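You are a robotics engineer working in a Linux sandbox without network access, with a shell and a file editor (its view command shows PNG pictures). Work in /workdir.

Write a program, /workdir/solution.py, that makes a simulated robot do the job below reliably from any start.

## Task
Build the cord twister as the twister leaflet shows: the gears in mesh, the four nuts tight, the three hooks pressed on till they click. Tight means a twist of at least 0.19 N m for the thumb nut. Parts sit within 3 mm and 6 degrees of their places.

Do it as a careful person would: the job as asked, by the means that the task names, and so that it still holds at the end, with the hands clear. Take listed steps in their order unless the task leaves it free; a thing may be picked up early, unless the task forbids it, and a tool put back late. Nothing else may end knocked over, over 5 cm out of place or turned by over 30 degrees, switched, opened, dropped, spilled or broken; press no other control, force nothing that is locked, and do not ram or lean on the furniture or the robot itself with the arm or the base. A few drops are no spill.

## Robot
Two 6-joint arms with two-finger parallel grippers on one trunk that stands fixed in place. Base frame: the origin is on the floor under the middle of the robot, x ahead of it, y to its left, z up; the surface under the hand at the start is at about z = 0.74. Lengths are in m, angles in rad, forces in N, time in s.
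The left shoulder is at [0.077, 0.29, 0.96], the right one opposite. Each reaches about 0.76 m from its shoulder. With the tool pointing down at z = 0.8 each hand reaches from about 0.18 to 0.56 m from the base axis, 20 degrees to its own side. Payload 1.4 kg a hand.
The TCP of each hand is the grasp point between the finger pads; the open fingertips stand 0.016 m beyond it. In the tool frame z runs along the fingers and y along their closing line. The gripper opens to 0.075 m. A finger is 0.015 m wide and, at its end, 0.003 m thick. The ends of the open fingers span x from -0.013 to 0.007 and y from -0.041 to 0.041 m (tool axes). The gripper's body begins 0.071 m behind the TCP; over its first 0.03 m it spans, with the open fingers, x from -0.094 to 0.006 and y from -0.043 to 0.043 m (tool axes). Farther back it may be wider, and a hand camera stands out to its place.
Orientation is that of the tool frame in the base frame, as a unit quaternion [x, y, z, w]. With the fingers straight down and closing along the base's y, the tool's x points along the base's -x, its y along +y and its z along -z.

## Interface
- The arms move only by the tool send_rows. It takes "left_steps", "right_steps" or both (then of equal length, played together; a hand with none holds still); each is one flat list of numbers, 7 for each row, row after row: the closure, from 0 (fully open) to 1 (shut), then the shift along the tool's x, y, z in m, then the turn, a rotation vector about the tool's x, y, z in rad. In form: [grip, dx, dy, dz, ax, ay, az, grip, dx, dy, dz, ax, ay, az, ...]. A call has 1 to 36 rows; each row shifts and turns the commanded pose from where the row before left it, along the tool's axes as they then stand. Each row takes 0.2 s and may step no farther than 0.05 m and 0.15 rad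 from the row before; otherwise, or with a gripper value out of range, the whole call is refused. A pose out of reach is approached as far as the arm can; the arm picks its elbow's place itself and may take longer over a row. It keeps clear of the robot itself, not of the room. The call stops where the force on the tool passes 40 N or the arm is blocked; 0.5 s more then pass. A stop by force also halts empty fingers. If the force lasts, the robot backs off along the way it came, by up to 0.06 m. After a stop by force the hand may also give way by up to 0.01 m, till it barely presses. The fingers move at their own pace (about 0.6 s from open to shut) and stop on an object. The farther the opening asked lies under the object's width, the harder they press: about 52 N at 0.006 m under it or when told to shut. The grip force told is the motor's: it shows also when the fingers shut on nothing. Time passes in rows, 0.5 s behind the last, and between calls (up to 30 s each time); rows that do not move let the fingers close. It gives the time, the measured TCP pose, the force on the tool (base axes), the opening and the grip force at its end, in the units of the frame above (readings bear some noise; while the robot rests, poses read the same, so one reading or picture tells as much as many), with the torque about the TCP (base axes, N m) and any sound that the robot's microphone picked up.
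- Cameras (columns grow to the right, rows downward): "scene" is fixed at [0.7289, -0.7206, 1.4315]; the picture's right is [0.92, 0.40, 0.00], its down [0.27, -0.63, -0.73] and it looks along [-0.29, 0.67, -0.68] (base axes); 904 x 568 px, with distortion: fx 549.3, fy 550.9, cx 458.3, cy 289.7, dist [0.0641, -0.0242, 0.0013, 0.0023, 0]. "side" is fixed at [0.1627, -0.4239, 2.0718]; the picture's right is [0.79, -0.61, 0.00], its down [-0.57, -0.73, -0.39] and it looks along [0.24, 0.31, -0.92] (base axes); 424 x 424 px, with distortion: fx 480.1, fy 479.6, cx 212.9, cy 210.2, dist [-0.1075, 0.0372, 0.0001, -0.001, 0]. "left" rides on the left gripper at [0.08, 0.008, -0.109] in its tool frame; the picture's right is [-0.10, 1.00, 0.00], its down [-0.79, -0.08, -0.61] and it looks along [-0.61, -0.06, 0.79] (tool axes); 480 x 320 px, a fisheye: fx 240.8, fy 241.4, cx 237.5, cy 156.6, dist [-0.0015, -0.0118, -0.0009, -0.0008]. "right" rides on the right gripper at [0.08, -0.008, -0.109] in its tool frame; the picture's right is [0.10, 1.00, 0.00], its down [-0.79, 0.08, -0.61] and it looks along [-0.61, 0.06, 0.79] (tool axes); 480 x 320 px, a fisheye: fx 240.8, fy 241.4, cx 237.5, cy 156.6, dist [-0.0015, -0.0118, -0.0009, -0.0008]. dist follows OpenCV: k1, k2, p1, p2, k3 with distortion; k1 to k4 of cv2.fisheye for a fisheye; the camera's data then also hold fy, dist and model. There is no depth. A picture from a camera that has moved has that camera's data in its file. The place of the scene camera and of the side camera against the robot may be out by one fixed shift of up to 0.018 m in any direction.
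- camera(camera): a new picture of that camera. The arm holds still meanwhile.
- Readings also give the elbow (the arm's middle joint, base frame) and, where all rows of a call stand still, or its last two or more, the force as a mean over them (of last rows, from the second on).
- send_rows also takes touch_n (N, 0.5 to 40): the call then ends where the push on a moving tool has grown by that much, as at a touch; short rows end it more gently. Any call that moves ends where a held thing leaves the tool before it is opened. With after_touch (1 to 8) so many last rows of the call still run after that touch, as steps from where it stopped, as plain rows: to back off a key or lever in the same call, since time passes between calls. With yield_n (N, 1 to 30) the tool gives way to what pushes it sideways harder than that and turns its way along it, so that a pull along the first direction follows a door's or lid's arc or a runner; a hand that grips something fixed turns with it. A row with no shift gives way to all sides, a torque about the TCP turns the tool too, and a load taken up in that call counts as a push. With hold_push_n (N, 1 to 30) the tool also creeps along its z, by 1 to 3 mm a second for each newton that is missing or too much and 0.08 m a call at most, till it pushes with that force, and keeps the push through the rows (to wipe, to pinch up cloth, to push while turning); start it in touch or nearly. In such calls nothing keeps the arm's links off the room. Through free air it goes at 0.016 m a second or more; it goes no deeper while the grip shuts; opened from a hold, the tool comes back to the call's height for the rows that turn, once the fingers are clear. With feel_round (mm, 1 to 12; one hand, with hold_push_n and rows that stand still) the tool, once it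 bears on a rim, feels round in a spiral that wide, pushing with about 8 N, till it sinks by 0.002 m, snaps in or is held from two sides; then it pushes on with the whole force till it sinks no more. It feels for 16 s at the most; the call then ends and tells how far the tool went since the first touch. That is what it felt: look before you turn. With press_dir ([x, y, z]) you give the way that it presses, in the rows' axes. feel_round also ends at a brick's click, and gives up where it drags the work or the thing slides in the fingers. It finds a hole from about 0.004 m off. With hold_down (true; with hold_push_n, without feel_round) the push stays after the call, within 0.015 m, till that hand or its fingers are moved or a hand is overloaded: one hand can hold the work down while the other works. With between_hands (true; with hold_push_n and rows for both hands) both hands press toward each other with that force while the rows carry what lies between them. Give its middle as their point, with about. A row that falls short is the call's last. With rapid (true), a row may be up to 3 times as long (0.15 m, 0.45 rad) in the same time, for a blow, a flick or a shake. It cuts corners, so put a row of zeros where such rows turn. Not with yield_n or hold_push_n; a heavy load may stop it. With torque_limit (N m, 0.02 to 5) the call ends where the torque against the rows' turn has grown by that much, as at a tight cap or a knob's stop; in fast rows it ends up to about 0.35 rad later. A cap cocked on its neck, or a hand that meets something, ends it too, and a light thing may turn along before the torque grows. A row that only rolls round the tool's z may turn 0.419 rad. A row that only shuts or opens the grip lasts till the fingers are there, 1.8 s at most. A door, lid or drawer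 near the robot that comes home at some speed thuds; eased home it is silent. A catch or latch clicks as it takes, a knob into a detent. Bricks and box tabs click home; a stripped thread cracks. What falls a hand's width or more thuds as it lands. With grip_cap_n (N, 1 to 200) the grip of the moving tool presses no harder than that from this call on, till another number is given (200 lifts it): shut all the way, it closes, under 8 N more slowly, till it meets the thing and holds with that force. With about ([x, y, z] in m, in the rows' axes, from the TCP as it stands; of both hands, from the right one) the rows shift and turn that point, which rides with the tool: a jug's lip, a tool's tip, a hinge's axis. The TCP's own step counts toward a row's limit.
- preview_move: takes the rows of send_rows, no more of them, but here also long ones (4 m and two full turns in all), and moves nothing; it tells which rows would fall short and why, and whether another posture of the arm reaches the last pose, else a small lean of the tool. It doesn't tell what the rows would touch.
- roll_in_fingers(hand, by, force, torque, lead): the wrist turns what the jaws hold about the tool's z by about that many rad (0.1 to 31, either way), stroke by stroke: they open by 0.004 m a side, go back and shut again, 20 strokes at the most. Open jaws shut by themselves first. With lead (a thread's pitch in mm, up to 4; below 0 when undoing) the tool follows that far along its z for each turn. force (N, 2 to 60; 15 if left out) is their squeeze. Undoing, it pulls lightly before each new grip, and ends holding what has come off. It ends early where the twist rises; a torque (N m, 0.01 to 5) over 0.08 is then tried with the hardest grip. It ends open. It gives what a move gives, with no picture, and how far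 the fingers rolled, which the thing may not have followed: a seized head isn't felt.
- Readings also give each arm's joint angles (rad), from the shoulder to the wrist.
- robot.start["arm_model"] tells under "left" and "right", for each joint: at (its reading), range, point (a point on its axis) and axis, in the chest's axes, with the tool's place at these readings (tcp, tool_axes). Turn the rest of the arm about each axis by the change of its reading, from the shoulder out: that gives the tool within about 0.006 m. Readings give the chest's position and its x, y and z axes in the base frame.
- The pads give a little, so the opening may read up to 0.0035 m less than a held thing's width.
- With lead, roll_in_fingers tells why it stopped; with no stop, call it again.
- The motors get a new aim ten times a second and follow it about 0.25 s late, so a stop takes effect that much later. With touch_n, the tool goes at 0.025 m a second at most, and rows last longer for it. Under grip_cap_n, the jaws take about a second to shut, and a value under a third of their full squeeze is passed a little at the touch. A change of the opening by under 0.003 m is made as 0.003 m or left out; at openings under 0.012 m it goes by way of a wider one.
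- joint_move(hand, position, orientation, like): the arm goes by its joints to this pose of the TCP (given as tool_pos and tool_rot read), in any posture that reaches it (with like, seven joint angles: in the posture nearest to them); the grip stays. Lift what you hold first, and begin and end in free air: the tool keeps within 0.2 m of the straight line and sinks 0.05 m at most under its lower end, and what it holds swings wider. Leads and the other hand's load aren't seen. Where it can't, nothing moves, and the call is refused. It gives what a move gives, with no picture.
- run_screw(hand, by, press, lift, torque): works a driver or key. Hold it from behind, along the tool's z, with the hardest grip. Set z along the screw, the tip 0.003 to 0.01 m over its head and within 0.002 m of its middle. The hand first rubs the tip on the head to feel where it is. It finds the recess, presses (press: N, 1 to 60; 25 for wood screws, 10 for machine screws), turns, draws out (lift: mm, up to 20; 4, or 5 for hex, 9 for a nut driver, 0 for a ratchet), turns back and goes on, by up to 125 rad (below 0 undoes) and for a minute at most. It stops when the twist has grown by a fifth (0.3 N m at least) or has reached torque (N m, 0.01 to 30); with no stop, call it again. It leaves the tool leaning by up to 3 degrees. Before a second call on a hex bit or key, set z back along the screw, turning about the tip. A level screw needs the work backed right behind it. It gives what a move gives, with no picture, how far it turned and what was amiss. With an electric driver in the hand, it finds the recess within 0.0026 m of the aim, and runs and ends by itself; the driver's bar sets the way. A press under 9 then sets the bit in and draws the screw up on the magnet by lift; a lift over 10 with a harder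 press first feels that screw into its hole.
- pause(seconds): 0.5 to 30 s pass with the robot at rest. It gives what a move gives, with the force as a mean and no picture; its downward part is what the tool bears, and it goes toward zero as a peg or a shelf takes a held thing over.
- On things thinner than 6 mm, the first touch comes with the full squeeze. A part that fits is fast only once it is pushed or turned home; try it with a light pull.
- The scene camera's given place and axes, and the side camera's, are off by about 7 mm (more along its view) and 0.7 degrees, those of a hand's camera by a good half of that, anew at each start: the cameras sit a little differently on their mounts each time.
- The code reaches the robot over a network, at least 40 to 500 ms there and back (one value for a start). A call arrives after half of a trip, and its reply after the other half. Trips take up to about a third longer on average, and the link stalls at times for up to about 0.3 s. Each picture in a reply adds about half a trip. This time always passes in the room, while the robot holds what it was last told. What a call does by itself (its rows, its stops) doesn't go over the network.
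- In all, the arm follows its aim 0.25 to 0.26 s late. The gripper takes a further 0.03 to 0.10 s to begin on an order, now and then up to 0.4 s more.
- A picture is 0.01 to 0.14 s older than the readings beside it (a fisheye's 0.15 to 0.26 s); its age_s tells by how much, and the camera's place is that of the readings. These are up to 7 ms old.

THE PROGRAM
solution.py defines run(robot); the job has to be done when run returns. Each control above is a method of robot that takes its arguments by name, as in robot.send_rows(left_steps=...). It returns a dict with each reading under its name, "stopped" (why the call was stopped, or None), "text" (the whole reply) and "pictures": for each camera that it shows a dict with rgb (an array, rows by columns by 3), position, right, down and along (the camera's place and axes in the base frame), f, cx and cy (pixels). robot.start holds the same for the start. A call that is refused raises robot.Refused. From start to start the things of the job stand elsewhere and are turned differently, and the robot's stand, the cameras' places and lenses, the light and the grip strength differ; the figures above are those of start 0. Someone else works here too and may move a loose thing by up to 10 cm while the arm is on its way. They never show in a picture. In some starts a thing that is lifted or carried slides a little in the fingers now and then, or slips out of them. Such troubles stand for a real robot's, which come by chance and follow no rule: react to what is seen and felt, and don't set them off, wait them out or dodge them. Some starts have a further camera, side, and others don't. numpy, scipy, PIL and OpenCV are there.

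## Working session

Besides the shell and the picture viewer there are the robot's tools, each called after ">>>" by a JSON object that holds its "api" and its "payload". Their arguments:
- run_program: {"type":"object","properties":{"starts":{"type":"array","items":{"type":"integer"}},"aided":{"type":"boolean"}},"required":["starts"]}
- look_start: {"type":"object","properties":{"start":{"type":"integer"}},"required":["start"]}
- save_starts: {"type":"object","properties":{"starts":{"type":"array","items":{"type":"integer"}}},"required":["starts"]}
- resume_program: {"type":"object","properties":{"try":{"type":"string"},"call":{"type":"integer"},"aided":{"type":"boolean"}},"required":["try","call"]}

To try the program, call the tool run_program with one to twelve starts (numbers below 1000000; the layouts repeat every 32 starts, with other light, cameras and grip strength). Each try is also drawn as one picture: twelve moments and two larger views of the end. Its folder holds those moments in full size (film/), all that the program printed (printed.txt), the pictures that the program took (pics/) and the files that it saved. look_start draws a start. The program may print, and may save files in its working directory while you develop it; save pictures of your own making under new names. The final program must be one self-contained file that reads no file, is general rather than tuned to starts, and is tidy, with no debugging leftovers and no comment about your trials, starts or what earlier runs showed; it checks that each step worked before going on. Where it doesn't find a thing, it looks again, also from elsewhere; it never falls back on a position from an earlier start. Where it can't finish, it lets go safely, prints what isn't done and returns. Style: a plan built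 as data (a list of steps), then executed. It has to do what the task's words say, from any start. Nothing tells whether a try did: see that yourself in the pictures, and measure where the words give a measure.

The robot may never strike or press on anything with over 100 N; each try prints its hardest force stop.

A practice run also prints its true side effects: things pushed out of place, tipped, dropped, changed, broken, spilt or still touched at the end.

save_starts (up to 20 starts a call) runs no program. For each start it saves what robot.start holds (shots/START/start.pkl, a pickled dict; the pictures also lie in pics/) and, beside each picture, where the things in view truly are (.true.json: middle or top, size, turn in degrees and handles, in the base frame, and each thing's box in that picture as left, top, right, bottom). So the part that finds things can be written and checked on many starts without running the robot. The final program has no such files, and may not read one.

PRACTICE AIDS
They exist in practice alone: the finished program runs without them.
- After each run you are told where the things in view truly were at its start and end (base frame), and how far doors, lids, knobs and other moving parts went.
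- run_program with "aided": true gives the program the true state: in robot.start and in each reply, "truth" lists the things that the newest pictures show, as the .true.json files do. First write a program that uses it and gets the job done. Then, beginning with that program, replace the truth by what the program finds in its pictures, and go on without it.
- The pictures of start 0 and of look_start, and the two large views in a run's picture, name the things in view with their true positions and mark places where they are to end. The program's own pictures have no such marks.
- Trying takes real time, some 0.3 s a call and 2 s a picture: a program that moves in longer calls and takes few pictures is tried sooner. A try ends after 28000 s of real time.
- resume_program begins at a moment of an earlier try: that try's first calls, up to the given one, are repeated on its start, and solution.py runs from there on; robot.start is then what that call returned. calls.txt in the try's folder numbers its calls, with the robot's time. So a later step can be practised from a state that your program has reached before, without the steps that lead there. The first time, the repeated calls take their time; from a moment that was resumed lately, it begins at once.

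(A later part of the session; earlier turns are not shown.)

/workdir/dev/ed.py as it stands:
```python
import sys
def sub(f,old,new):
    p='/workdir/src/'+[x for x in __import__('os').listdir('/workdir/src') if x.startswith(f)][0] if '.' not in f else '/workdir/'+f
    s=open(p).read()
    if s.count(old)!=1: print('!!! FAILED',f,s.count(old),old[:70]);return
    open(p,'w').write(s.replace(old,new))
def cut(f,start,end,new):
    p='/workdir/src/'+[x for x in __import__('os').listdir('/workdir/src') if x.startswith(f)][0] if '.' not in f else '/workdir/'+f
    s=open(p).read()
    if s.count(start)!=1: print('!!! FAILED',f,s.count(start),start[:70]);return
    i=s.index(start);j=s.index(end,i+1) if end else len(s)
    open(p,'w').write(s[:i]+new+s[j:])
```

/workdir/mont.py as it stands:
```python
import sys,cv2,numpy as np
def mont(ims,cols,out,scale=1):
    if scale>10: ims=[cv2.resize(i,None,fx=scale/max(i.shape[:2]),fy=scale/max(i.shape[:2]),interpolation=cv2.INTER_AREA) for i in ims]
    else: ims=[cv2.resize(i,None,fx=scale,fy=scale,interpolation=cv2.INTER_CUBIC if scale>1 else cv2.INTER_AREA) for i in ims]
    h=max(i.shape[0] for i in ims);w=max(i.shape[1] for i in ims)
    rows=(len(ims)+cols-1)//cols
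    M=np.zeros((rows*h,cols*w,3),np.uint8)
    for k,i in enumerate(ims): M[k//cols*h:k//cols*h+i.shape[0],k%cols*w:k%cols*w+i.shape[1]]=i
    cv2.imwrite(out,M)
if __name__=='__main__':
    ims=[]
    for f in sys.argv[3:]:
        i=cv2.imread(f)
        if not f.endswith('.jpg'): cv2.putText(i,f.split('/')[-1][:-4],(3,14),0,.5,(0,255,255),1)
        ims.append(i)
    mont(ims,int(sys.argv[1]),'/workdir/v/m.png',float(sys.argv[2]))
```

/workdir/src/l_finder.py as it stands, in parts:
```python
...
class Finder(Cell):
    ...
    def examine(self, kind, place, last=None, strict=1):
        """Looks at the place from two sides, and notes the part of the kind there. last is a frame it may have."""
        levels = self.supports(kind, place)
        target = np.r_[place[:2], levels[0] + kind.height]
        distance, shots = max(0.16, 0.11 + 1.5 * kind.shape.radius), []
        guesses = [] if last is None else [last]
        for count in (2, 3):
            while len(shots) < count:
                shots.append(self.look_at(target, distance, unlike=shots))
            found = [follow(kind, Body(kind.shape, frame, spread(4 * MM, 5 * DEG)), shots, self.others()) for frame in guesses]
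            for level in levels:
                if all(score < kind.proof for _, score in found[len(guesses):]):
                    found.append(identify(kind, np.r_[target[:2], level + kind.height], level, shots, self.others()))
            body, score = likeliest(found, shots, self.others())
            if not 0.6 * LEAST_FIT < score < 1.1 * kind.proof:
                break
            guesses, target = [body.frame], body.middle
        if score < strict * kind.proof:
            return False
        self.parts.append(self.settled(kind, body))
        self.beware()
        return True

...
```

```bash
cd /workdir && grep -n "IDENT" runs/034_start39/log.txt | grep hook | cut -c1-200 | head -20; python mont.py 4 280 runs/034_start39/ov/031.jpg runs/034_start39/ov/032.jpg runs/034_start39/ov/036.jpg runs/034_start39/ov/037.jpg runs/034_start42/ov/163.jpg runs/034_start42/ov/164.jpg
```

```text
154:  IDENT ov[29, 30] hook at [283. 246. 746.] asked [276. 243. 748.] sc 0.53 tilt 87.0 head 36.0 2.6s TRUE [-1.  4.  4.] tilt 88 yaw 128.0
159:  IDENT ov[31, 32] hook at [286. 285. 751.] asked [286. 295. 748.] sc 0.47 tilt 95.0 head -105.0 2.9s TRUE [ 4. 24.  5.] tilt 90 yaw 166.0
162:  IDENT ov[33, 34, 35] hook at [291. 307. 755.] asked [286. 285. 748.] sc 0.47 tilt 91.0 head 74.0 3.8s TRUE [-1.  2.  1.] tilt 90 yaw 166.0
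167:  IDENT ov[36, 37] hook at [298. 333. 751.] asked [291. 331. 756.] sc 0.37 tilt 89.0 head -94.0 2.9s TRUE [-13.   4.   5.] tilt 90 yaw -91.0
170:  IDENT ov[38, 39, 40] hook at [303. 330. 748.] asked [298. 333. 756.] sc 0.37 tilt 86.0 head -93.0 4.1s TRUE [-18.   7.   8.] tilt 90 yaw -91.0
176:  IDENT ov[41, 42] hook at [ 297. -165.  755.] asked [ 296. -175.  756.] sc 0.30 tilt 75.0 head -1.0 2.4s TRUE [-15. 415.  -5.] tilt 88 yaw 128.0
180:  IDENT ov[43, 44, 45] hook at [ 298. -165.  764.] asked [ 297. -165.  756.] sc 0.25 tilt 75.0 head -2.0 3.7s TRUE [-16. 415. -14.] tilt 88 yaw 128.0
186:  IDENT ov[46, 47] hook at [ 424. -120.  761.] asked [ 429. -108.  756.] sc 0.36 tilt 68.0 head -105.0 2.5s TRUE [-142.  370.  -11.] tilt 88 yaw 128.0
189:  IDENT ov[48, 49, 50] hook at [ 426. -129.  762.] asked [ 424. -120.  756.] sc 0.25 tilt 66.0 head 115.0 3.7s TRUE [-144.  379.  -12.] tilt 88 yaw 128.0
194:  IDENT ov[51, 52] hook at [653. -84. 755.] asked [657. -98. 748.] sc 0.38 tilt 88.0 head 93.0 2.8s TRUE [-371.  334.   -5.] tilt 88 yaw 128.0
198:  IDENT ov[53, 54, 55] hook at [660. -85. 754.] asked [653. -84. 748.] sc 0.41 tilt 88.0 head 94.0 4.0s TRUE [-378.  335.   -4.] tilt 88 yaw 128.0
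203:  IDENT ov[56, 57] hook at [288. -40. 758.] asked [288.  -7. 756.] sc 0.29 tilt 88.0 head -54.0 2.5s TRUE [ -6. 290.  -8.] tilt 88 yaw 128.0
206:  IDENT ov[58, 59, 60] hook at [293. -36. 749.] asked [288. -40. 756.] sc 0.30 tilt 90.0 head 97.0 3.6s TRUE [-11. 286.   1.] tilt 88 yaw 128.0
211:  IDENT ov[61, 62] hook at [289.  61. 742.] asked [284.  65. 748.] sc 0.41 tilt 117.0 head 87.0 2.9s TRUE [ -7. 189.   8.] tilt 88 yaw 128.0
214:  IDENT ov[63, 64, 65] hook at [287.  60. 751.] asked [289.  61. 748.] sc 0.35 tilt 78.0 head 112.0 5.0s TRUE [ -5. 190.  -1.] tilt 88 yaw 128.0
305:  IDENT ov[76, 77] hook at [287. 338. 755.] asked [291. 329. 756.] sc 0.62 tilt 89.0 head 179.0 3.6s TRUE [-2. -1.  1.] tilt 90 yaw -91.0
```

View /workdir/v/m.png

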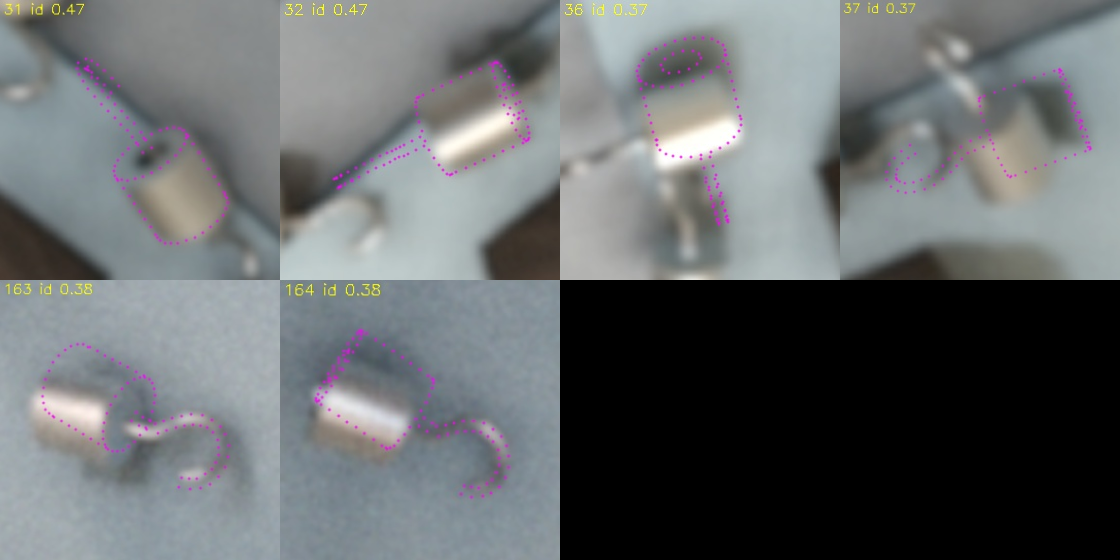

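```bash
cd /workdir && cat > /tmp/e.py <<'E'
exec(open('/workdir/dev/ed.py').read())
sub('l_finder','score < 1.1 * kind.proof','score < 1.2 * kind.proof')
E
python /tmp/e.py; python dev/chk.py | head -3
```

```text
undefined {}
unused []
self.x undefined set()
```

>>> {"api": "run_program", "payload": {"starts": [33,35,51,56,60,47,53,43,44,61,34], "aided": true}}

```text
start 33: the program ran to its end; ended at 1743 s after 870 calls; force stops 0; side effects: none; picture: runs/036_start33/film.png
truly, at the start (base frame, m): drive gear middle [0.491, 0.324, 0.783], turned 89.0 degrees; small gear middle [0.565, 0.24, 0.8], turned -90.0 degrees; small gear middle [0.505, 0.24, 0.8], turned -90.0 degrees; small gear middle [0.445, 0.24, 0.8], turned -90.0 degrees; spacer middle [0.678, -0.055, 0.766], turned -59.0 degrees; spacer middle [0.4, 0.15, 0.766], turned -174.0 degrees; spacer middle [0.552, -0.27, 0.758], turned -140.0 degrees; spacer middle [0.417, -0.247, 0.766], turned 1.0 degrees; gear cover middle [0.622, -0.157, 0.775], turned -90.0 degrees; thumb nut middle [0.424, -0.018, 0.755], turned -80.0 degrees; thumb nut middle [0.709, 0.029, 0.755], turned 118.0 degrees; thumb nut middle [0.516, -0.15, 0.755], turned 26.0 degrees; thumb nut middle [0.387, -0.147, 0.755], turned 90.0 degrees; strand hook middle [0.642, 0.39, 0.75], turned 8.0 degrees; strand hook middle [0.507, 0.408, 0.75], turned 169.0 degrees; strand hook middle [0.693, 0.242, 0.756], turned -20.0 degrees
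truly, at the end (base frame, m): drive gear middle [0.591, 0.065, 0.791], turned 81.0 degrees; small gear middle [0.631, 0.064, 0.805], turned -94.0 degrees; small gear middle [0.571, 0.1, 0.805], turned -101.0 degrees; small gear middle [0.57, 0.03, 0.805], turned -111.0 degrees; spacer middle [0.648, 0.007, 0.796], turned -48.0 degrees; spacer middle [0.649, 0.123, 0.796], turned -174.0 degrees; spacer middle [0.533, 0.008, 0.796], turned -110.0 degrees; spacer middle [0.532, 0.123, 0.796], turned 41.0 degrees; gear cover middle [0.591, 0.064, 0.825], turned -90.0 degrees; thumb nut middle [0.649, 0.123, 0.825], turned -76.0 degrees; thumb nut middle [0.71, 0.027, 0.755], turned 117.0 degrees; thumb nut middle [0.648, 0.007, 0.831], turned 53.0 degrees; thumb nut middle [0.533, 0.123, 0.831], turned 122.0 degrees; strand hook middle [0.563, 0.486, 0.749], turned -36.0 degrees; strand hook middle [0.508, 0.409, 0.75], turned 168.0 degrees; strand hook middle [0.685, 0.25, 0.757], turned 0.0 degrees
#758 set nut 4 on: no hand can bring a thumb nut to its place
#780 set nut 4 on: no hand can bring a thumb nut to its place
#802 set nut 4 on: no hand can bring a thumb nut to its place
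#824 set nut 4 on: no hand can bring a thumb nut to its place
#846 set nut 4 on: no hand can bring a thumb nut to its place
#868 set nut 4 on: no hand can bring a thumb nut to its place
left 4 set nut 4 on push push push nopush push nopush ear ear ear ear cer x W cer cer cer W ver nut W nut nut nut W nut nut nopush nopush nopush nopush nopush nopush calls 870 real 1946 cpu 162 MB 488

start 35: the program ran to its end; ended at 1973 s after 1025 calls; force stops 0; side effects: none; picture: runs/036_start35/film.png
truly, at the start (base frame, m): drive gear middle [0.637, 0.4, 0.783], turned -104.0 degrees; small gear middle [0.565, 0.29, 0.8], turned -90.0 degrees; small gear middle [0.505, 0.29, 0.8], turned -90.0 degrees; small gear middle [0.445, 0.29, 0.8], turned -90.0 degrees; spacer middle [0.392, -0.043, 0.766], turned -81.0 degrees; spacer middle [0.366, 0.138, 0.748], turned 89.0 degrees; spacer middle [0.435, -0.28, 0.758], turned -43.0 degrees; spacer middle [0.398, -0.273, 0.758], turned -54.0 degrees; gear cover middle [0.622, -0.107, 0.775], turned -90.0 degrees; thumb nut middle [0.695, 0.074, 0.755], turned -175.0 degrees; thumb nut middle [0.675, -0.012, 0.755], turned -162.0 degrees; thumb nut middle [0.44, -0.219, 0.748], turned -152.0 degrees; thumb nut middle [0.553, -0.259, 0.747], turned -162.0 degrees; strand hook middle [0.536, 0.348, 0.756], turned -112.0 degrees; strand hook middle [0.443, 0.152, 0.756], turned -154.0 degrees; strand hook middle [0.404, 0.322, 0.756], turned 47.0 degrees
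truly, at the end (base frame, m): drive gear middle [0.59, 0.115, 0.791], turned -119.0 degrees; small gear middle [0.63, 0.115, 0.805], turned -119.0 degrees; small gear middle [0.57, 0.15, 0.805], turned -99.0 degrees; small gear middle [0.57, 0.08, 0.805], turned -105.0 degrees; spacer middle [0.648, 0.058, 0.796], turned -50.0 degrees; spacer middle [0.648, 0.172, 0.796], turned 77.0 degrees; spacer middle [0.532, 0.174, 0.796], turned 8.0 degrees; spacer middle [0.532, 0.058, 0.796], turned -15.0 degrees; gear cover middle [0.589, 0.115, 0.825], turned -90.0 degrees; thumb nut middle [0.532, 0.057, 0.831], turned -2.0 degrees; thumb nut middle [0.648, 0.057, 0.831], turned -153.0 degrees; thumb nut middle [0.648, 0.173, 0.825], turned -122.0 degrees; thumb nut middle [0.532, 0.173, 0.831], turned -116.0 degrees; strand hook middle [0.57, 0.15, 0.842], turned 3.0 degrees; strand hook middle [0.63, 0.114, 0.842], turned -81.0 degrees; strand hook middle [0.57, 0.08, 0.842], turned -20.0 degrees
#1025 clear: the left hand finds no free way
#1025 clear: the left hand finds no free way
#1025 clear: the left hand finds no free way
#1025 clear: the left hand finds no free way
#1025 clear: the left hand finds no free way
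#1025 clear: the left hand finds no free way
left 0 [] push push push push push push ear ear ear ear cer W cer cer cer W cer jig jig cer W ver nut x W nut nut nut ook snap x W ook snap x W ook snap calls 1025 real 2151 cpu 176 MB 546

start 51: the program ran to its end; ended at 2016 s after 1031 calls; force stops 0; side effects: none; picture: runs/036_start51/film.png
truly, at the start (base frame, m): drive gear middle [0.72, 0.399, 0.775], turned -68.0 degrees; small gear middle [0.565, 0.29, 0.8], turned -90.0 degrees; small gear middle [0.505, 0.29, 0.8], turned -90.0 degrees; small gear middle [0.445, 0.29, 0.8], turned -90.0 degrees; spacer middle [0.361, -0.019, 0.748], turned -86.0 degrees; spacer middle [0.374, -0.055, 0.758], turned -111.0 degrees; spacer middle [0.51, -0.141, 0.766], turned 76.0 degrees; spacer middle [0.461, -0.194, 0.766], turned -78.0 degrees; gear cover middle [0.622, -0.107, 0.775], turned -90.0 degrees; thumb nut middle [0.422, 0.075, 0.755], turned -2.0 degrees; thumb nut middle [0.478, -0.009, 0.755], turned -173.0 degrees; thumb nut middle [0.501, -0.098, 0.755], turned -96.0 degrees; thumb nut middle [0.453, -0.241, 0.747], turned 152.0 degrees; strand hook middle [0.379, 0.212, 0.756], turned 84.0 degrees; strand hook middle [0.711, 0.142, 0.756], turned -115.0 degrees; strand hook middle [0.367, 0.429, 0.761], turned -8.0 degrees
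truly, at the end (base frame, m): drive gear middle [0.59, 0.115, 0.791], turned -83.0 degrees; small gear middle [0.63, 0.115, 0.805], turned -59.0 degrees; small gear middle [0.57, 0.15, 0.805], turned -100.0 degrees; small gear middle [0.569, 0.081, 0.805], turned -108.0 degrees; spacer middle [0.532, 0.173, 0.796], turned -78.0 degrees; spacer middle [0.647, 0.057, 0.796], turned -81.0 degrees; spacer middle [0.649, 0.173, 0.796], turned 107.0 degrees; spacer middle [0.532, 0.058, 0.796], turned -40.0 degrees; gear cover middle [0.59, 0.116, 0.825], turned -91.0 degrees; thumb nut middle [0.648, 0.173, 0.825], turned -25.0 degrees; thumb nut middle [0.647, 0.057, 0.831], turned -175.0 degrees; thumb nut middle [0.532, 0.174, 0.831], turned -76.0 degrees; thumb nut middle [0.531, 0.058, 0.831], turned -177.0 degrees; strand hook middle [0.57, 0.15, 0.842], turned -99.0 degrees; strand hook middle [0.57, 0.08, 0.842], turned -25.0 degrees; strand hook middle [0.631, 0.115, 0.842], turned -42.0 degrees
#280 set the drive gear in: the drive gear sits askew in the fingers
#341 mesh small gear 1: the fingers closed to 14 mm on the small gear
#357 mesh small gear 1: the fingers closed to 14 mm on the small gear
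#371 mesh small gear 1: the left hand was stopped: stopped in row 6 (left hand): the held thing left the tool; the commanded pose is now the measured one
left 0 [] push push push push push push ear jig W ear jig ear ear ear ear cer cer cer cer jig W ver x W x nut x W nut nut nut nut ook snap ook snap ook snap calls 1031 real 2147 cpu 199 MB 551

start 56: the program ran to its end; ended at 2466 s after 1253 calls; force stops 0; side effects: none; picture: runs/036_start56/film.png
truly, at the start (base frame, m): drive gear middle [0.453, 0.345, 0.783], turned -42.0 degrees; small gear middle [0.565, 0.24, 0.8], turned -90.0 degrees; small gear middle [0.505, 0.24, 0.8], turned -90.0 degrees; small gear middle [0.445, 0.24, 0.8], turned -90.0 degrees; spacer middle [0.39, 0.094, 0.766], turned -139.0 degrees; spacer middle [0.386, -0.01, 0.766], turned -77.0 degrees; spacer middle [0.482, -0.144, 0.766], turned 31.0 degrees; spacer middle [0.491, -0.309, 0.758], turned 19.0 degrees; gear cover middle [0.622, -0.157, 0.775], turned -90.0 degrees; thumb nut middle [0.373, -0.077, 0.752], turned -85.0 degrees; thumb nut middle [0.432, -0.124, 0.755], turned -90.0 degrees; thumb nut middle [0.445, -0.299, 0.747], turned -11.0 degrees; thumb nut middle [0.613, -0.269, 0.75], turned -121.0 degrees; strand hook middle [0.712, 0.28, 0.756], turned -107.0 degrees; strand hook middle [0.717, 0.104, 0.75], turned -53.0 degrees; strand hook middle [0.384, 0.188, 0.75], turned 91.0 degrees
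truly, at the end (base frame, m): drive gear middle [0.589, 0.065, 0.791], turned -43.0 degrees; small gear middle [0.63, 0.066, 0.805], turned -93.0 degrees; small gear middle [0.569, 0.1, 0.805], turned -103.0 degrees; small gear middle [0.569, 0.03, 0.805], turned -111.0 degrees; spacer middle [0.646, 0.123, 0.796], turned -128.0 degrees; spacer middle [0.53, 0.123, 0.796], turned -57.0 degrees; spacer middle [0.647, 0.008, 0.796], turned 63.0 degrees; spacer middle [0.532, 0.006, 0.796], turned 49.0 degrees; gear cover middle [0.59, 0.066, 0.825], turned -89.0 degrees; thumb nut middle [0.53, 0.122, 0.831], turned -149.0 degrees; thumb nut middle [0.646, 0.123, 0.831], turned -58.0 degrees; thumb nut middle [0.532, 0.006, 0.825], turned -16.0 degrees; thumb nut middle [0.648, 0.008, 0.831], turned 5.0 degrees; strand hook middle [0.63, 0.066, 0.842], turned 53.0 degrees; strand hook middle [0.718, 0.104, 0.75], turned -53.0 degrees; strand hook middle [0.569, 0.1, 0.842], turned 108.0 degrees
#941 press hook 3 on: no hand can bring a hook to its place
#1003 press hook 3 on: no hand can bring a hook to its place
#1067 press hook 3 on: no hand can bring a hook to its place
#1126 press hook 3 on: no hand can bring a hook to its place
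#1189 press hook 3 on: no hand can bring a hook to its place
#1251 press hook 3 on: no hand can bring a hook to its place
left 1 press hook 3 on nopush x W ear x W ear ear ear cer cer cer cer W x ver x W nut nut x noW x x nut nut ook snap ook snap nopush nopush nopush nopush nopush nopush calls 1253 real 2446 cpu 456 MB 639

start 60: the program ran to its end; ended at 3064 s after 1396 calls; force stops 0; side effects: none; picture: runs/036_start60/film.png
truly, at the start (base frame, m): drive gear middle [0.473, 0.436, 0.783], turned 41.0 degrees; small gear middle [0.565, 0.29, 0.8], turned -90.0 degrees; small gear middle [0.505, 0.29, 0.8], turned -90.0 degrees; small gear middle [0.445, 0.29, 0.8], turned -90.0 degrees; spacer middle [0.387, 0.002, 0.766], turned -46.0 degrees; spacer middle [0.685, 0.008, 0.766], turned 64.0 degrees; spacer middle [0.537, -0.222, 0.758], turned 0.0 degrees; spacer middle [0.493, -0.25, 0.758], turned -43.0 degrees; gear cover middle [0.622, -0.107, 0.775], turned -90.0 degrees; thumb nut middle [0.43, 0.031, 0.755], turned -143.0 degrees; thumb nut middle [0.504, -0.061, 0.755], turned 33.0 degrees; thumb nut middle [0.526, -0.137, 0.755], turned -10.0 degrees; thumb nut middle [0.451, -0.13, 0.755], turned 78.0 degrees; strand hook middle [0.694, 0.381, 0.756], turned -143.0 degrees; strand hook middle [0.702, 0.43, 0.756], turned -102.0 degrees; strand hook middle [0.685, 0.063, 0.756], turned -9.0 degrees
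truly, at the end (base frame, m): drive gear middle [0.588, 0.114, 0.791], turned 16.0 degrees; small gear middle [0.628, 0.115, 0.805], turned -102.0 degrees; small gear middle [0.568, 0.149, 0.805], turned -111.0 degrees; small gear middle [0.568, 0.079, 0.805], turned -121.0 degrees; spacer middle [0.647, 0.057, 0.796], turned -28.0 degrees; spacer middle [0.645, 0.173, 0.796], turned 54.0 degrees; spacer middle [0.53, 0.172, 0.796], turned 30.0 degrees; spacer middle [0.53, 0.056, 0.796], turned -2.0 degrees; gear cover middle [0.588, 0.115, 0.825], turned -89.0 degrees; thumb nut middle [0.646, 0.172, 0.831], turned -123.0 degrees; thumb nut middle [0.646, 0.056, 0.831], turned 47.0 degrees; thumb nut middle [0.53, 0.172, 0.831], turned 12.0 degrees; thumb nut middle [0.53, 0.056, 0.825], turned 22.0 degrees; strand hook middle [0.629, 0.115, 0.842], turned 9.0 degrees; strand hook middle [0.568, 0.149, 0.842], turned 11.0 degrees; strand hook middle [0.682, 0.041, 0.756], turned 170.0 degrees
#1079 press hook 3 on: no hand can bring a hook to its place
#1137 press hook 3 on: no hand can bring a hook to its place
#1190 press hook 3 on: no hand can bring a hook to its place
#1258 press hook 3 on: no hand can bring a hook to its place
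#1311 press hook 3 on: no hand can bring a hook to its place
#1394 press hook 3 on: no hand can bring a hook to its place
left 1 press hook 3 on push push push push push push push push push nopush ear ear ear x W ear x W cer cer cer cer W ver x W nut x W nut nut W nut nut x W x nut ook JAM W ook snap ook snap nopush nopush nopush nopush nopush nopush push nopush calls 1396 real 2875 cpu 475 MB 491

start 47: the program ran to its end; ended at 2411 s after 1288 calls; force stops 0; side effects: none; picture: runs/036_start47/film.png
truly, at the start (base frame, m): drive gear middle [0.499, 0.369, 0.783], turned 21.0 degrees; small gear middle [0.565, 0.29, 0.8], turned -90.0 degrees; small gear middle [0.505, 0.29, 0.8], turned -90.0 degrees; small gear middle [0.445, 0.29, 0.8], turned -90.0 degrees; spacer middle [0.411, 0.215, 0.766], turned -27.0 degrees; spacer middle [0.458, 0.028, 0.766], turned -74.0 degrees; spacer middle [0.457, -0.09, 0.766], turned -43.0 degrees; spacer middle [0.403, -0.143, 0.766], turned 8.0 degrees; gear cover middle [0.622, -0.107, 0.775], turned -90.0 degrees; thumb nut middle [0.388, -0.058, 0.755], turned 162.0 degrees; thumb nut middle [0.607, 0.0, 0.755], turned -10.0 degrees; thumb nut middle [0.505, -0.282, 0.747], turned 164.0 degrees; thumb nut middle [0.376, -0.234, 0.747], turned 171.0 degrees; strand hook middle [0.55, 0.462, 0.748], turned 102.0 degrees; strand hook middle [0.71, 0.294, 0.756], turned -102.0 degrees; strand hook middle [0.724, 0.17, 0.75], turned 135.0 degrees
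truly, at the end (base frame, m): drive gear middle [0.589, 0.115, 0.791], turned 8.0 degrees; small gear middle [0.629, 0.115, 0.805], turned -116.0 degrees; small gear middle [0.568, 0.15, 0.805], turned -97.0 degrees; small gear middle [0.569, 0.08, 0.805], turned 130.0 degrees; spacer middle [0.53, 0.173, 0.796], turned -37.0 degrees; spacer middle [0.647, 0.173, 0.796], turned -54.0 degrees; spacer middle [0.646, 0.057, 0.796], turned -12.0 degrees; spacer middle [0.532, 0.057, 0.796], turned 28.0 degrees; gear cover middle [0.588, 0.115, 0.825], turned -89.0 degrees; thumb nut middle [0.647, 0.057, 0.831], turned -174.0 degrees; thumb nut middle [0.646, 0.173, 0.825], turned -68.0 degrees; thumb nut middle [0.531, 0.057, 0.831], turned -160.0 degrees; thumb nut middle [0.53, 0.173, 0.831], turned -133.0 degrees; strand hook middle [0.63, 0.115, 0.842], turned 11.0 degrees; strand hook middle [0.568, 0.15, 0.842], turned 33.0 degrees; strand hook middle [0.569, 0.08, 0.842], turned -46.0 degrees
#398 mesh small gear 3: the left hand did not get to its place: stopped in row 7 (left hand): the held thing left the tool; the commanded pose is now the measured one
#985 press hook 2 on: the hook is not where it was
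#1111 press hook 3 on: no hand can bring a hook to its place
#1157 press hook 3 on: no hand can bring a hook to its place
#1223 press hook 3 on: no hand can bring a hook to its place
left 0 [] push push push push push push nopush ear ear ear ear cer cer cer cer W ver nut W x nut nut x W nut nut ook snap x W ook snap nopush push nopush push nopush push nopush push nopush ook snap calls 1288 real 2434 cpu 323 MB 536

start 53: the program ran to its end; ended at 1854 s after 1179 calls; force stops 0; side effects: none; picture: runs/036_start53/film.png
truly, at the start (base frame, m): drive gear middle [0.412, 0.215, 0.783], turned 71.0 degrees; small gear middle [0.565, 0.29, 0.8], turned -90.0 degrees; small gear middle [0.505, 0.29, 0.8], turned -90.0 degrees; small gear middle [0.445, 0.29, 0.8], turned -90.0 degrees; spacer middle [0.367, 0.154, 0.748], turned -90.0 degrees; spacer middle [0.423, 0.046, 0.766], turned -32.0 degrees; spacer middle [0.367, -0.103, 0.748], turned -92.0 degrees; spacer middle [0.407, -0.161, 0.766], turned 47.0 degrees; gear cover middle [0.622, -0.107, 0.775], turned -90.0 degrees; thumb nut middle [0.714, 0.12, 0.755], turned -24.0 degrees; thumb nut middle [0.373, 0.107, 0.752], turned 62.0 degrees; thumb nut middle [0.623, -0.282, 0.747], turned 83.0 degrees; thumb nut middle [0.571, -0.223, 0.747], turned -37.0 degrees; strand hook middle [0.703, 0.356, 0.756], turned -153.0 degrees; strand hook middle [0.583, 0.223, 0.756], turned 11.0 degrees; strand hook middle [0.38, 0.276, 0.756], turned 54.0 degrees
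truly, at the end (base frame, m): drive gear middle [0.589, 0.114, 0.791], turned 81.0 degrees; small gear middle [0.63, 0.113, 0.805], turned -123.0 degrees; small gear middle [0.57, 0.149, 0.805], turned -103.0 degrees; small gear middle [0.569, 0.079, 0.805], turned -112.0 degrees; spacer middle [0.646, 0.055, 0.796], turned -118.0 degrees; spacer middle [0.648, 0.171, 0.796], turned -1.0 degrees; spacer middle [0.533, 0.172, 0.796], turned 79.0 degrees; spacer middle [0.531, 0.057, 0.796], turned 68.0 degrees; gear cover middle [0.59, 0.114, 0.825], turned -91.0 degrees; thumb nut middle [0.648, 0.171, 0.825], turned -23.0 degrees; thumb nut middle [0.646, 0.055, 0.831], turned -72.0 degrees; thumb nut middle [0.53, 0.056, 0.831], turned 108.0 degrees; thumb nut middle [0.532, 0.172, 0.831], turned -73.0 degrees; strand hook middle [0.569, 0.079, 0.842], turned 103.0 degrees; strand hook middle [0.63, 0.113, 0.842], turned -98.0 degrees; strand hook middle [0.57, 0.149, 0.842], turned -122.0 degrees
#1127 press hook 3 on: the hook does not go into its place
left 0 [] push ear ear ear ear cer cer jig cer cer W ver x W nut nut nut x W x nut x W ook snap ook snap x W x x x x ook JAM x x x x x x x x ook snap calls 1179 real 2136 cpu 151 MB 544

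start 43: the program ran to its end; ended at 2352 s after 1375 calls; force stops 0; side effects: none; picture: runs/036_start43/film.png
truly, at the start (base frame, m): drive gear middle [0.709, 0.383, 0.783], turned -69.0 degrees; small gear middle [0.565, 0.29, 0.8], turned -90.0 degrees; small gear middle [0.505, 0.29, 0.8], turned -90.0 degrees; small gear middle [0.445, 0.29, 0.8], turned -90.0 degrees; spacer middle [0.581, 0.007, 0.766], turned 16.0 degrees; spacer middle [0.371, -0.037, 0.758], turned 122.0 degrees; spacer middle [0.399, -0.273, 0.758], turned 117.0 degrees; spacer middle [0.393, -0.152, 0.766], turned -149.0 degrees; gear cover middle [0.622, -0.107, 0.775], turned -90.0 degrees; thumb nut middle [0.707, 0.006, 0.755], turned -47.0 degrees; thumb nut middle [0.418, 0.168, 0.755], turned 177.0 degrees; thumb nut middle [0.552, -0.223, 0.747], turned -5.0 degrees; thumb nut middle [0.469, -0.225, 0.747], turned -136.0 degrees; strand hook middle [0.487, 0.496, 0.748], turned -106.0 degrees; strand hook middle [0.625, 0.387, 0.756], turned -153.0 degrees; strand hook middle [0.392, 0.246, 0.756], turned 121.0 degrees
truly, at the end (base frame, m): drive gear middle [0.591, 0.115, 0.791], turned 177.0 degrees; small gear middle [0.631, 0.115, 0.805], turned -99.0 degrees; small gear middle [0.571, 0.15, 0.805], turned -111.0 degrees; small gear middle [0.571, 0.08, 0.805], turned -122.0 degrees; spacer middle [0.649, 0.172, 0.796], turned 36.0 degrees; spacer middle [0.649, 0.057, 0.796], turned 105.0 degrees; spacer middle [0.532, 0.057, 0.796], turned 147.0 degrees; spacer middle [0.533, 0.174, 0.796], turned -108.0 degrees; gear cover middle [0.591, 0.116, 0.825], turned -90.0 degrees; thumb nut middle [0.649, 0.057, 0.831], turned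 71.0 degrees; thumb nut middle [0.649, 0.173, 0.825], turned 152.0 degrees; thumb nut middle [0.533, 0.173, 0.831], turned -35.0 degrees; thumb nut middle [0.533, 0.057, 0.831], turned -173.0 degrees; strand hook middle [0.631, 0.115, 0.842], turned -88.0 degrees; strand hook middle [0.571, 0.08, 0.842], turned -7.0 degrees; strand hook middle [0.571, 0.15, 0.842], turned 43.0 degrees
#224 set the drive gear in: the left hand was stopped: stopped in row 3 (left hand): the held thing left the tool; the commanded pose is now the measured one
#241 set the drive gear in: the fingers closed to 14 mm on the drive gear
#442 slide spacer 2 on: the left hand did not get to its place: stopped in row 8 (left hand): the held thing left the tool; the commanded pose is now the measured one
#1187 press hook 2 on: the hook does not go into its place
left 0 [] push ear x W x ear ear ear cer cer cer cer W ver nut nut nut nut x W x x x ook snap x noW x x x ook JAM x x x x ook JAM x x ook JAM x ook snap push x W ook snap calls 1375 real 2464 cpu 195 MB 552

start 44: the program ran to its end; ended at 1598 s after 892 calls; force stops 0; side effects: none; picture: runs/036_start44/film.png
truly, at the start (base frame, m): drive gear middle [0.576, 0.142, 0.783], turned 85.0 degrees; small gear middle [0.465, 0.19, 0.8], turned -90.0 degrees; small gear middle [0.405, 0.19, 0.8], turned -90.0 degrees; small gear middle [0.345, 0.19, 0.8], turned -90.0 degrees; spacer middle [0.521, -0.1, 0.766], turned -14.0 degrees; spacer middle [0.559, -0.111, 0.766], turned 114.0 degrees; spacer middle [0.435, -0.358, 0.758], turned 164.0 degrees; spacer middle [0.381, -0.197, 0.766], turned -8.0 degrees; gear cover middle [0.522, -0.207, 0.775], turned -90.0 degrees; thumb nut middle [0.628,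 -0.188, 0.752], turned -52.0 degrees; thumb nut middle [0.384, 0.136, 0.755], turned -24.0 degrees; thumb nut middle [0.544, -0.373, 0.747], turned -135.0 degrees; thumb nut middle [0.278, -0.279, 0.751], turned 150.0 degrees; strand hook middle [0.358, 0.315, 0.756], turned 39.0 degrees; strand hook middle [0.349, 0.26, 0.756], turned -83.0 degrees; strand hook middle [0.467, 0.237, 0.756], turned 48.0 degrees
truly, at the end (base frame, m): drive gear middle [0.489, 0.015, 0.791], turned 109.0 degrees; small gear middle [0.53, 0.014, 0.805], turned -110.0 degrees; small gear middle [0.469, 0.05, 0.805], turned -119.0 degrees; small gear middle [0.469, -0.02, 0.805], turned -100.0 degrees; spacer middle [0.547, 0.073, 0.796], turned -2.0 degrees; spacer middle [0.547, -0.044, 0.796], turned 113.0 degrees; spacer middle [0.431, -0.043, 0.796], turned -147.0 degrees; spacer middle [0.431, 0.072, 0.796], turned 21.0 degrees; gear cover middle [0.489, 0.014, 0.825], turned -90.0 degrees; thumb nut middle [0.431, -0.043, 0.825], turned 33.0 degrees; thumb nut middle [0.547, 0.073, 0.831], turned -23.0 degrees; thumb nut middle [0.547, -0.043, 0.831], turned -106.0 degrees; thumb nut middle [0.432, 0.073, 0.831], turned -59.0 degrees; strand hook middle [0.469, 0.049, 0.842], turned -131.0 degrees; strand hook middle [0.53, 0.014, 0.842], turned -15.0 degrees; strand hook middle [0.469, -0.02, 0.842], turned 2.0 degrees
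#477 set nut 1 on: the thumb nut sits askew in the fingers
left 0 [] ear ear ear ear cer cer cer cer W ver x W x W nut nut nut nut ook snap ook snap x noW x x x ook snap calls 892 real 1833 cpu 129 MB 555

start 61: the program ran to its end; ended at 2005 s after 1145 calls; force stops 0; side effects: none; picture: runs/036_start61/film.png
truly, at the start (base frame, m): drive gear middle [0.494, 0.389, 0.767], turned 110.0 degrees; small gear middle [0.465, 0.24, 0.8], turned -90.0 degrees; small gear middle [0.405, 0.24, 0.8], turned -90.0 degrees; small gear middle [0.345, 0.24, 0.8], turned -90.0 degrees; spacer middle [0.63, -0.114, 0.758], turned -10.0 degrees; spacer middle [0.597, 0.13, 0.766], turned -168.0 degrees; spacer middle [0.365, -0.257, 0.766], turned 169.0 degrees; spacer middle [0.483, -0.283, 0.748], turned -5.0 degrees; gear cover middle [0.522, -0.157, 0.775], turned -90.0 degrees; thumb nut middle [0.307, 0.21, 0.755], turned 101.0 degrees; thumb nut middle [0.308, 0.03, 0.755], turned 117.0 degrees; thumb nut middle [0.506, -0.335, 0.747], turned 108.0 degrees; thumb nut middle [0.524, -0.251, 0.755], turned -140.0 degrees; strand hook middle [0.398, 0.199, 0.756], turned -82.0 degrees; strand hook middle [0.514, 0.199, 0.756], turned -106.0 degrees; strand hook middle [0.56, 0.45, 0.749], turned -87.0 degrees
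truly, at the end (base frame, m): drive gear middle [0.489, 0.064, 0.791], turned -172.0 degrees; small gear middle [0.529, 0.065, 0.805], turned -117.0 degrees; small gear middle [0.468, 0.099, 0.805], turned -96.0 degrees; small gear middle [0.469, 0.029, 0.805], turned -106.0 degrees; spacer middle [0.548, 0.006, 0.796], turned 10.0 degrees; spacer middle [0.547, 0.123, 0.796], turned -177.0 degrees; spacer middle [0.431, 0.122, 0.796], turned -150.0 degrees; spacer middle [0.432, 0.005, 0.796], turned 64.0 degrees; gear cover middle [0.489, 0.064, 0.825], turned -89.0 degrees; thumb nut middle [0.546, 0.123, 0.825], turned -36.0 degrees; thumb nut middle [0.548, 0.007, 0.831], turned 131.0 degrees; thumb nut middle [0.432, 0.005, 0.831], turned 151.0 degrees; thumb nut middle [0.43, 0.121, 0.831], turned -107.0 degrees; strand hook middle [0.47, 0.029, 0.842], turned -56.0 degrees; strand hook middle [0.469, 0.099, 0.842], turned 13.0 degrees; strand hook middle [0.53, 0.065, 0.842], turned -38.0 degrees
left 0 [] push ear ear x W ear x W ear cer cer cer cer W ver x W x x nut nut x W x nut x W x x x x x nut ook snap ook snap x W ook snap calls 1145 real 2257 cpu 291 MB 544

start 34: the program ran to its end; ended at 1479 s after 821 calls; force stops 0; side effects: none; picture: runs/036_start34/film.png
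truly, at the start (base frame, m): drive gear middle [0.358, 0.41, 0.783], turned -159.0 degrees; small gear middle [0.515, 0.34, 0.8], turned -90.0 degrees; small gear middle [0.455, 0.34, 0.8], turned -90.0 degrees; small gear middle [0.395, 0.34, 0.8], turned -90.0 degrees; spacer middle [0.362, 0.088, 0.766], turned 86.0 degrees; spacer middle [0.437, 0.277, 0.766], turned -49.0 degrees; spacer middle [0.403, -0.228, 0.758], turned -2.0 degrees; spacer middle [0.575, -0.158, 0.766], turned -61.0 degrees; gear cover middle [0.572, -0.057, 0.775], turned -90.0 degrees; thumb nut middle [0.565, 0.042, 0.755], turned 170.0 degrees; thumb nut middle [0.427, 0.067, 0.755], turned 86.0 degrees; thumb nut middle [0.359, -0.235, 0.747], turned -170.0 degrees; thumb nut middle [0.511, -0.168, 0.751], turned 61.0 degrees; strand hook middle [0.389, 0.134, 0.756], turned -145.0 degrees; strand hook middle [0.414, 0.388, 0.756], turned -8.0 degrees; strand hook middle [0.593, 0.502, 0.748], turned 90.0 degrees
truly, at the end (base frame, m): drive gear middle [0.54, 0.165, 0.791], turned 179.0 degrees; small gear middle [0.58, 0.165, 0.805], turned -101.0 degrees; small gear middle [0.52, 0.2, 0.805], turned -112.0 degrees; small gear middle [0.52, 0.13, 0.805], turned -125.0 degrees; spacer middle [0.598, 0.107, 0.796], turned 97.0 degrees; spacer middle [0.597, 0.223, 0.796], turned -58.0 degrees; spacer middle [0.481, 0.106, 0.796], turned 28.0 degrees; spacer middle [0.482, 0.223, 0.796], turned -30.0 degrees; gear cover middle [0.541, 0.165, 0.825], turned -90.0 degrees; thumb nut middle [0.598, 0.223, 0.831], turned 170.0 degrees; thumb nut middle [0.598, 0.107, 0.831], turned 90.0 degrees; thumb nut middle [0.482, 0.107, 0.825], turned -172.0 degrees; thumb nut middle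 [0.482, 0.223, 0.831], turned -148.0 degrees; strand hook middle [0.52, 0.2, 0.842], turned 2.0 degrees; strand hook middle [0.581, 0.165, 0.842], turned -76.0 degrees; strand hook middle [0.52, 0.13, 0.842], turned 19.0 degrees
#562 set nut 4 on: the thumb nut is not where it was
left 0 [] ear ear ear ear cer cer cer cer W ver nut nut x W nut nut nut ook snap ook snap x W ook snap calls 821 real 1724 cpu 124 MB 521
```

```bash
cd /workdir; for s in 33 56 60 47 35 51; do echo "--- $s"; grep -E "PUSH|== checkpoint [23] " runs/036_start$s/log.txt | cut -c1-170 | head -14; done; cat dev/off.py | head -30
```

```text
--- 33
== checkpoint 2 call 144 fetch the parts from behind the base real 456 cpu 73 MB 466
  PUSH thumb nut at [119. -36. -23.] 2s left gap 0 tilt 54.0 q [-21.  79.  39.  11. -12.  44.] by [ -0. -10.   0.]
  PUSH hook at [ 53. 327. -29.] 1s left gap 0.075 tilt 72.0 q [ -1.  68.  77. -31.  32.  48.] by [-64.  64.   0.]
  PUSH hook at [103. 180. -21.] 3s left gap 0.075 tilt 60.0 q [-16.  78.  40.  23.  48. -16.] by [-3. 10.  0.]
  PUSH thumb nut at [120. -37. -23.] 2s None
  PUSH hook at [ 23. 351. -30.] 1s left gap 0.075 tilt 33.0 q [10. 63. 61. 26.  7.  1.] by [-52.  91.   0.]
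  PUSH hook at [ 94. 183. -21.] 3s None
== checkpoint 3 call 183 set the drive gear in real 652 cpu 112 MB 466
  PUSH thumb nut at [120. -37. -23.] 2s None
  PUSH thumb nut at [120. -37. -23.] 2s None
  PUSH thumb nut at [120. -37. -23.] 2s None
  PUSH thumb nut at [120. -37. -23.] 2s None
  PUSH thumb nut at [120. -37. -23.] 2s None
  PUSH thumb nut at [120. -37. -23.] 2s None
--- 56
== checkpoint 2 call 151 fetch the parts from behind the base real 431 cpu 73 MB 469
  PUSH hook at [128.  38. -29.] 2s None
== checkpoint 3 call 151 set the drive gear in real 442 cpu 75 MB 469
  PUSH hook at [128.  38. -29.] 2s None
  PUSH hook at [128.  38. -29.] 2s None
  PUSH hook at [128.  38. -29.] 2s None
  PUSH hook at [128.  38. -29.] 2s None
  PUSH hook at [128.  38. -29.] 2s None
  PUSH hook at [128.  38. -29.] 2s None
--- 60
== checkpoint 2 call 145 fetch the parts from behind the base real 451 cpu 73 MB 462
  PUSH hook at [103. 270. -22.] 0s left gap 0 tilt 42.0 q [ 12.  76.  44.  18. -11. -56.] by [-104.   60.    0.]
  PUSH hook at [ 95. -54. -21.] 3s left gap 0.075 tilt 42.0 q [-20.  70.  48.  18.  -9.  13.] by [ -0. -30.   0.]
  PUSH hook at [ 99. -58. -22.] 2s left gap 0.075 tilt 54.0 q [-15.  78.  37.  13. -25. -13.] by [-5. -9.  0.]
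  PUSH hook at [ 99. -59. -22.] 3s left gap 0 tilt 45.0 q [-15.  78.  37.  18.  -5. -40.] by [-5. -9.  0.]
  PUSH hook at [ 99. -60. -22.] 2s left gap 0.075 tilt 45.0 q [-14.  78.  35.  20.  -6. -75.] by [ -5. -19.   0.]
  PUSH hook at [ 96. -64. -21.] 2s left gap 0 tilt 54.0 q [-11.  79.  37.  26. -44.  96.] by [ -3. -10.   0.]
  PUSH hook at [ 96. -65. -21.] 3s left gap 0 tilt 48.0 q [-14.  76.  42.  14. -15. -19.] by [ -3. -10.   0.]
  PUSH hook at [ 94. -68. -21.] 3s left gap 0.075 tilt 51.0 q [-15.  75.  41.  21. -33.  95.] by [ -0. -10.   0.]
  PUSH hook at [ 93. -72. -22.] 2s left gap 0 tilt 54.0 q [-12.  77.  39.  26. -44.  83.] by [ -0. -10.   0.]
  PUSH hook at [ 94. -77. -21.] 1s None
== checkpoint 3 call 264 set the drive gear in real 867 cpu 164 MB 462
  PUSH hook at [ 94. -77. -21.] 2s None
  PUSH hook at [ 94. -77. -21.] 2s None
--- 47
== checkpoint 2 call 144 fetch the parts from behind the base real 448 cpu 73 MB 458
  PUSH hook at [119. 183. -22.] 3s left gap 0.075 tilt 39.0 q [-1. 73. 39. 26.  9.  4.] by [-27. 101.   0.]
  PUSH hook at [138.  55. -29.] 1s left gap 0.075 tilt 51.0 q [-15.  80.  35.  11.   4.  47.] by [  0. 105.   0.]
  PUSH hook at [141. 140. -29.] 1s left gap 0 tilt 36.0 q [  -8.   72.   49.   23.   17. -106.] by [19. 72.  0.]
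  PUSH hook at [143. 146. -29.] 1s left gap 0 tilt 48.0 q [ -5.  69.  57.   5. -16.  53.] by [23. 87.  0.]
  PUSH hook at [145. 152. -29.] 1s left gap 0.075 tilt 51.0 q [-6. 70. 53.  2.  3. 36.] by [23. 87.  0.]
  PUSH hook at [145. 166. -29.] 1s left gap 0 tilt 36.0 q [  -6.   73.   47.   24.   17. -105.] by [16. 58.  0.]
  PUSH hook at [196. 261. -41.] 0s None
== checkpoint 3 call 298 set the drive gear in real 868 cpu 179 MB 458
  PUSH hook at [196. 261. -41.] 0s None
  PUSH hook at [142. 171. -29.] 1s left gap 0.075 tilt 48.0 q [-2. 74. 47.  8.  1. 14.] by [  0. 120.   0.]
  PUSH hook at [196. 261. -41.] 0s None
  PUSH hook at [173. 220. -29.] 0s left gap 0.075 tilt 63.0 q [-2. 80. 44. -9. 16. 30.] by [-31. 116.   0.]
  PUSH hook at [196. 261. -41.] 0s None
--- 35
== checkpoint 2 call 149 fetch the parts from behind the base real 453 cpu 77 MB 435
  PUSH thumb nut at [103. -43. -23.] 3s left gap 0.075 tilt 54.0 q [-12.  76.  41.  14. -26. -30.] by [ -0. -30.   0.]
  PUSH thumb nut at [100. -68. -23.] 4s left gap 0.075 tilt 54.0 q [-15.  79.  36.  16. -25. -19.] by [ -5. -19.   0.]
  PUSH thumb nut at [ 97. -83. -23.] 1s right gap 0.075 tilt 63.0 q [25. 84. 36. -6.  3. 81.] by [-26. -15.   0.]
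  PUSH thumb nut at [ 90. -88. -23.] 0s right gap 0 tilt 57.0 q [ 23.  82.  37.   8.  33. -99.] by [-116.  -31.    0.]
  PUSH thumb nut at [ 75. -92. -18.] 1s right gap 0 tilt 48.0 q [ 29.  79.  41.  12. -18.  99.] by [-45.   0.   0.]
  PUSH thumb nut at [ 51. -99. -23.] 0s right gap 0 tilt 45.0 q [  27.   74.   51.   10.   17. -104.] by [-101.  -27.    0.]
== checkpoint 3 call 221 set the drive gear in real 710 cpu 125 MB 468
--- 51
== checkpoint 2 call 145 fetch the parts from behind the base real 464 cpu 76 MB 473
  PUSH hook at [119.  25. -21.] 2s left gap 0.075 tilt 54.0 q [-21.  76.  41.  11.  23.  31.] by [ 0. 30.  0.]
  PUSH hook at [131.  27. -21.] 2s left gap 0.075 tilt 57.0 q [-10.  79.  39.   7. -24. -41.] by [ 0. 90.  0.]
  PUSH hook at [125.  39. -25.] 2s left gap 0 tilt 45.0 q [-20.  73.  44.  17.  13.  24.] by [15. 26.  0.]
  PUSH hook at [123.  44. -25.] 2s left gap 0.075 tilt 48.0 q [-18.  72.  45.  17.  20.  18.] by [15. 26.  0.]
  PUSH hook at [132.  53. -26.] 2s left gap 0.075 tilt 51.0 q [-13.  76.  41.  10. -10.  57.] by [16. 58.  0.]
  PUSH hook at [163.  97. -30.] 0s left gap 0.075 tilt 60.0 q [-13.  85.  34.  -0.   4.  72.] by [  0. 120.   0.]
== checkpoint 3 call 231 set the drive gear in real 768 cpu 142 MB 473
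import os;os.makedirs('/tmp/w',exist_ok=True);os.chdir('/tmp/w')
exec(open('/workdir/dev/rt.py').read())
def upright_crop(s,c,half,n=200,gamma=.75):
    w=unit(c-s.eye);r=unit(np.cross(w,UP));d=np.cross(w,r)
    xs=np.linspace(-half,half,n);Y,X=np.meshgrid(xs,xs,indexing='ij')
    im=s.sample(s.pixels(c+X[...,None]*r+Y[...,None]*d),s.rgb,cv2.INTER_CUBIC)[:,:,::-1].copy()
    im=(255*(im/255.)**gamma).astype(np.uint8)
    cv2.putText(im,'%d'%np.degrees(np.arcsin(-w[2])),(2,12),0,.4,(0,255,255));return im
```

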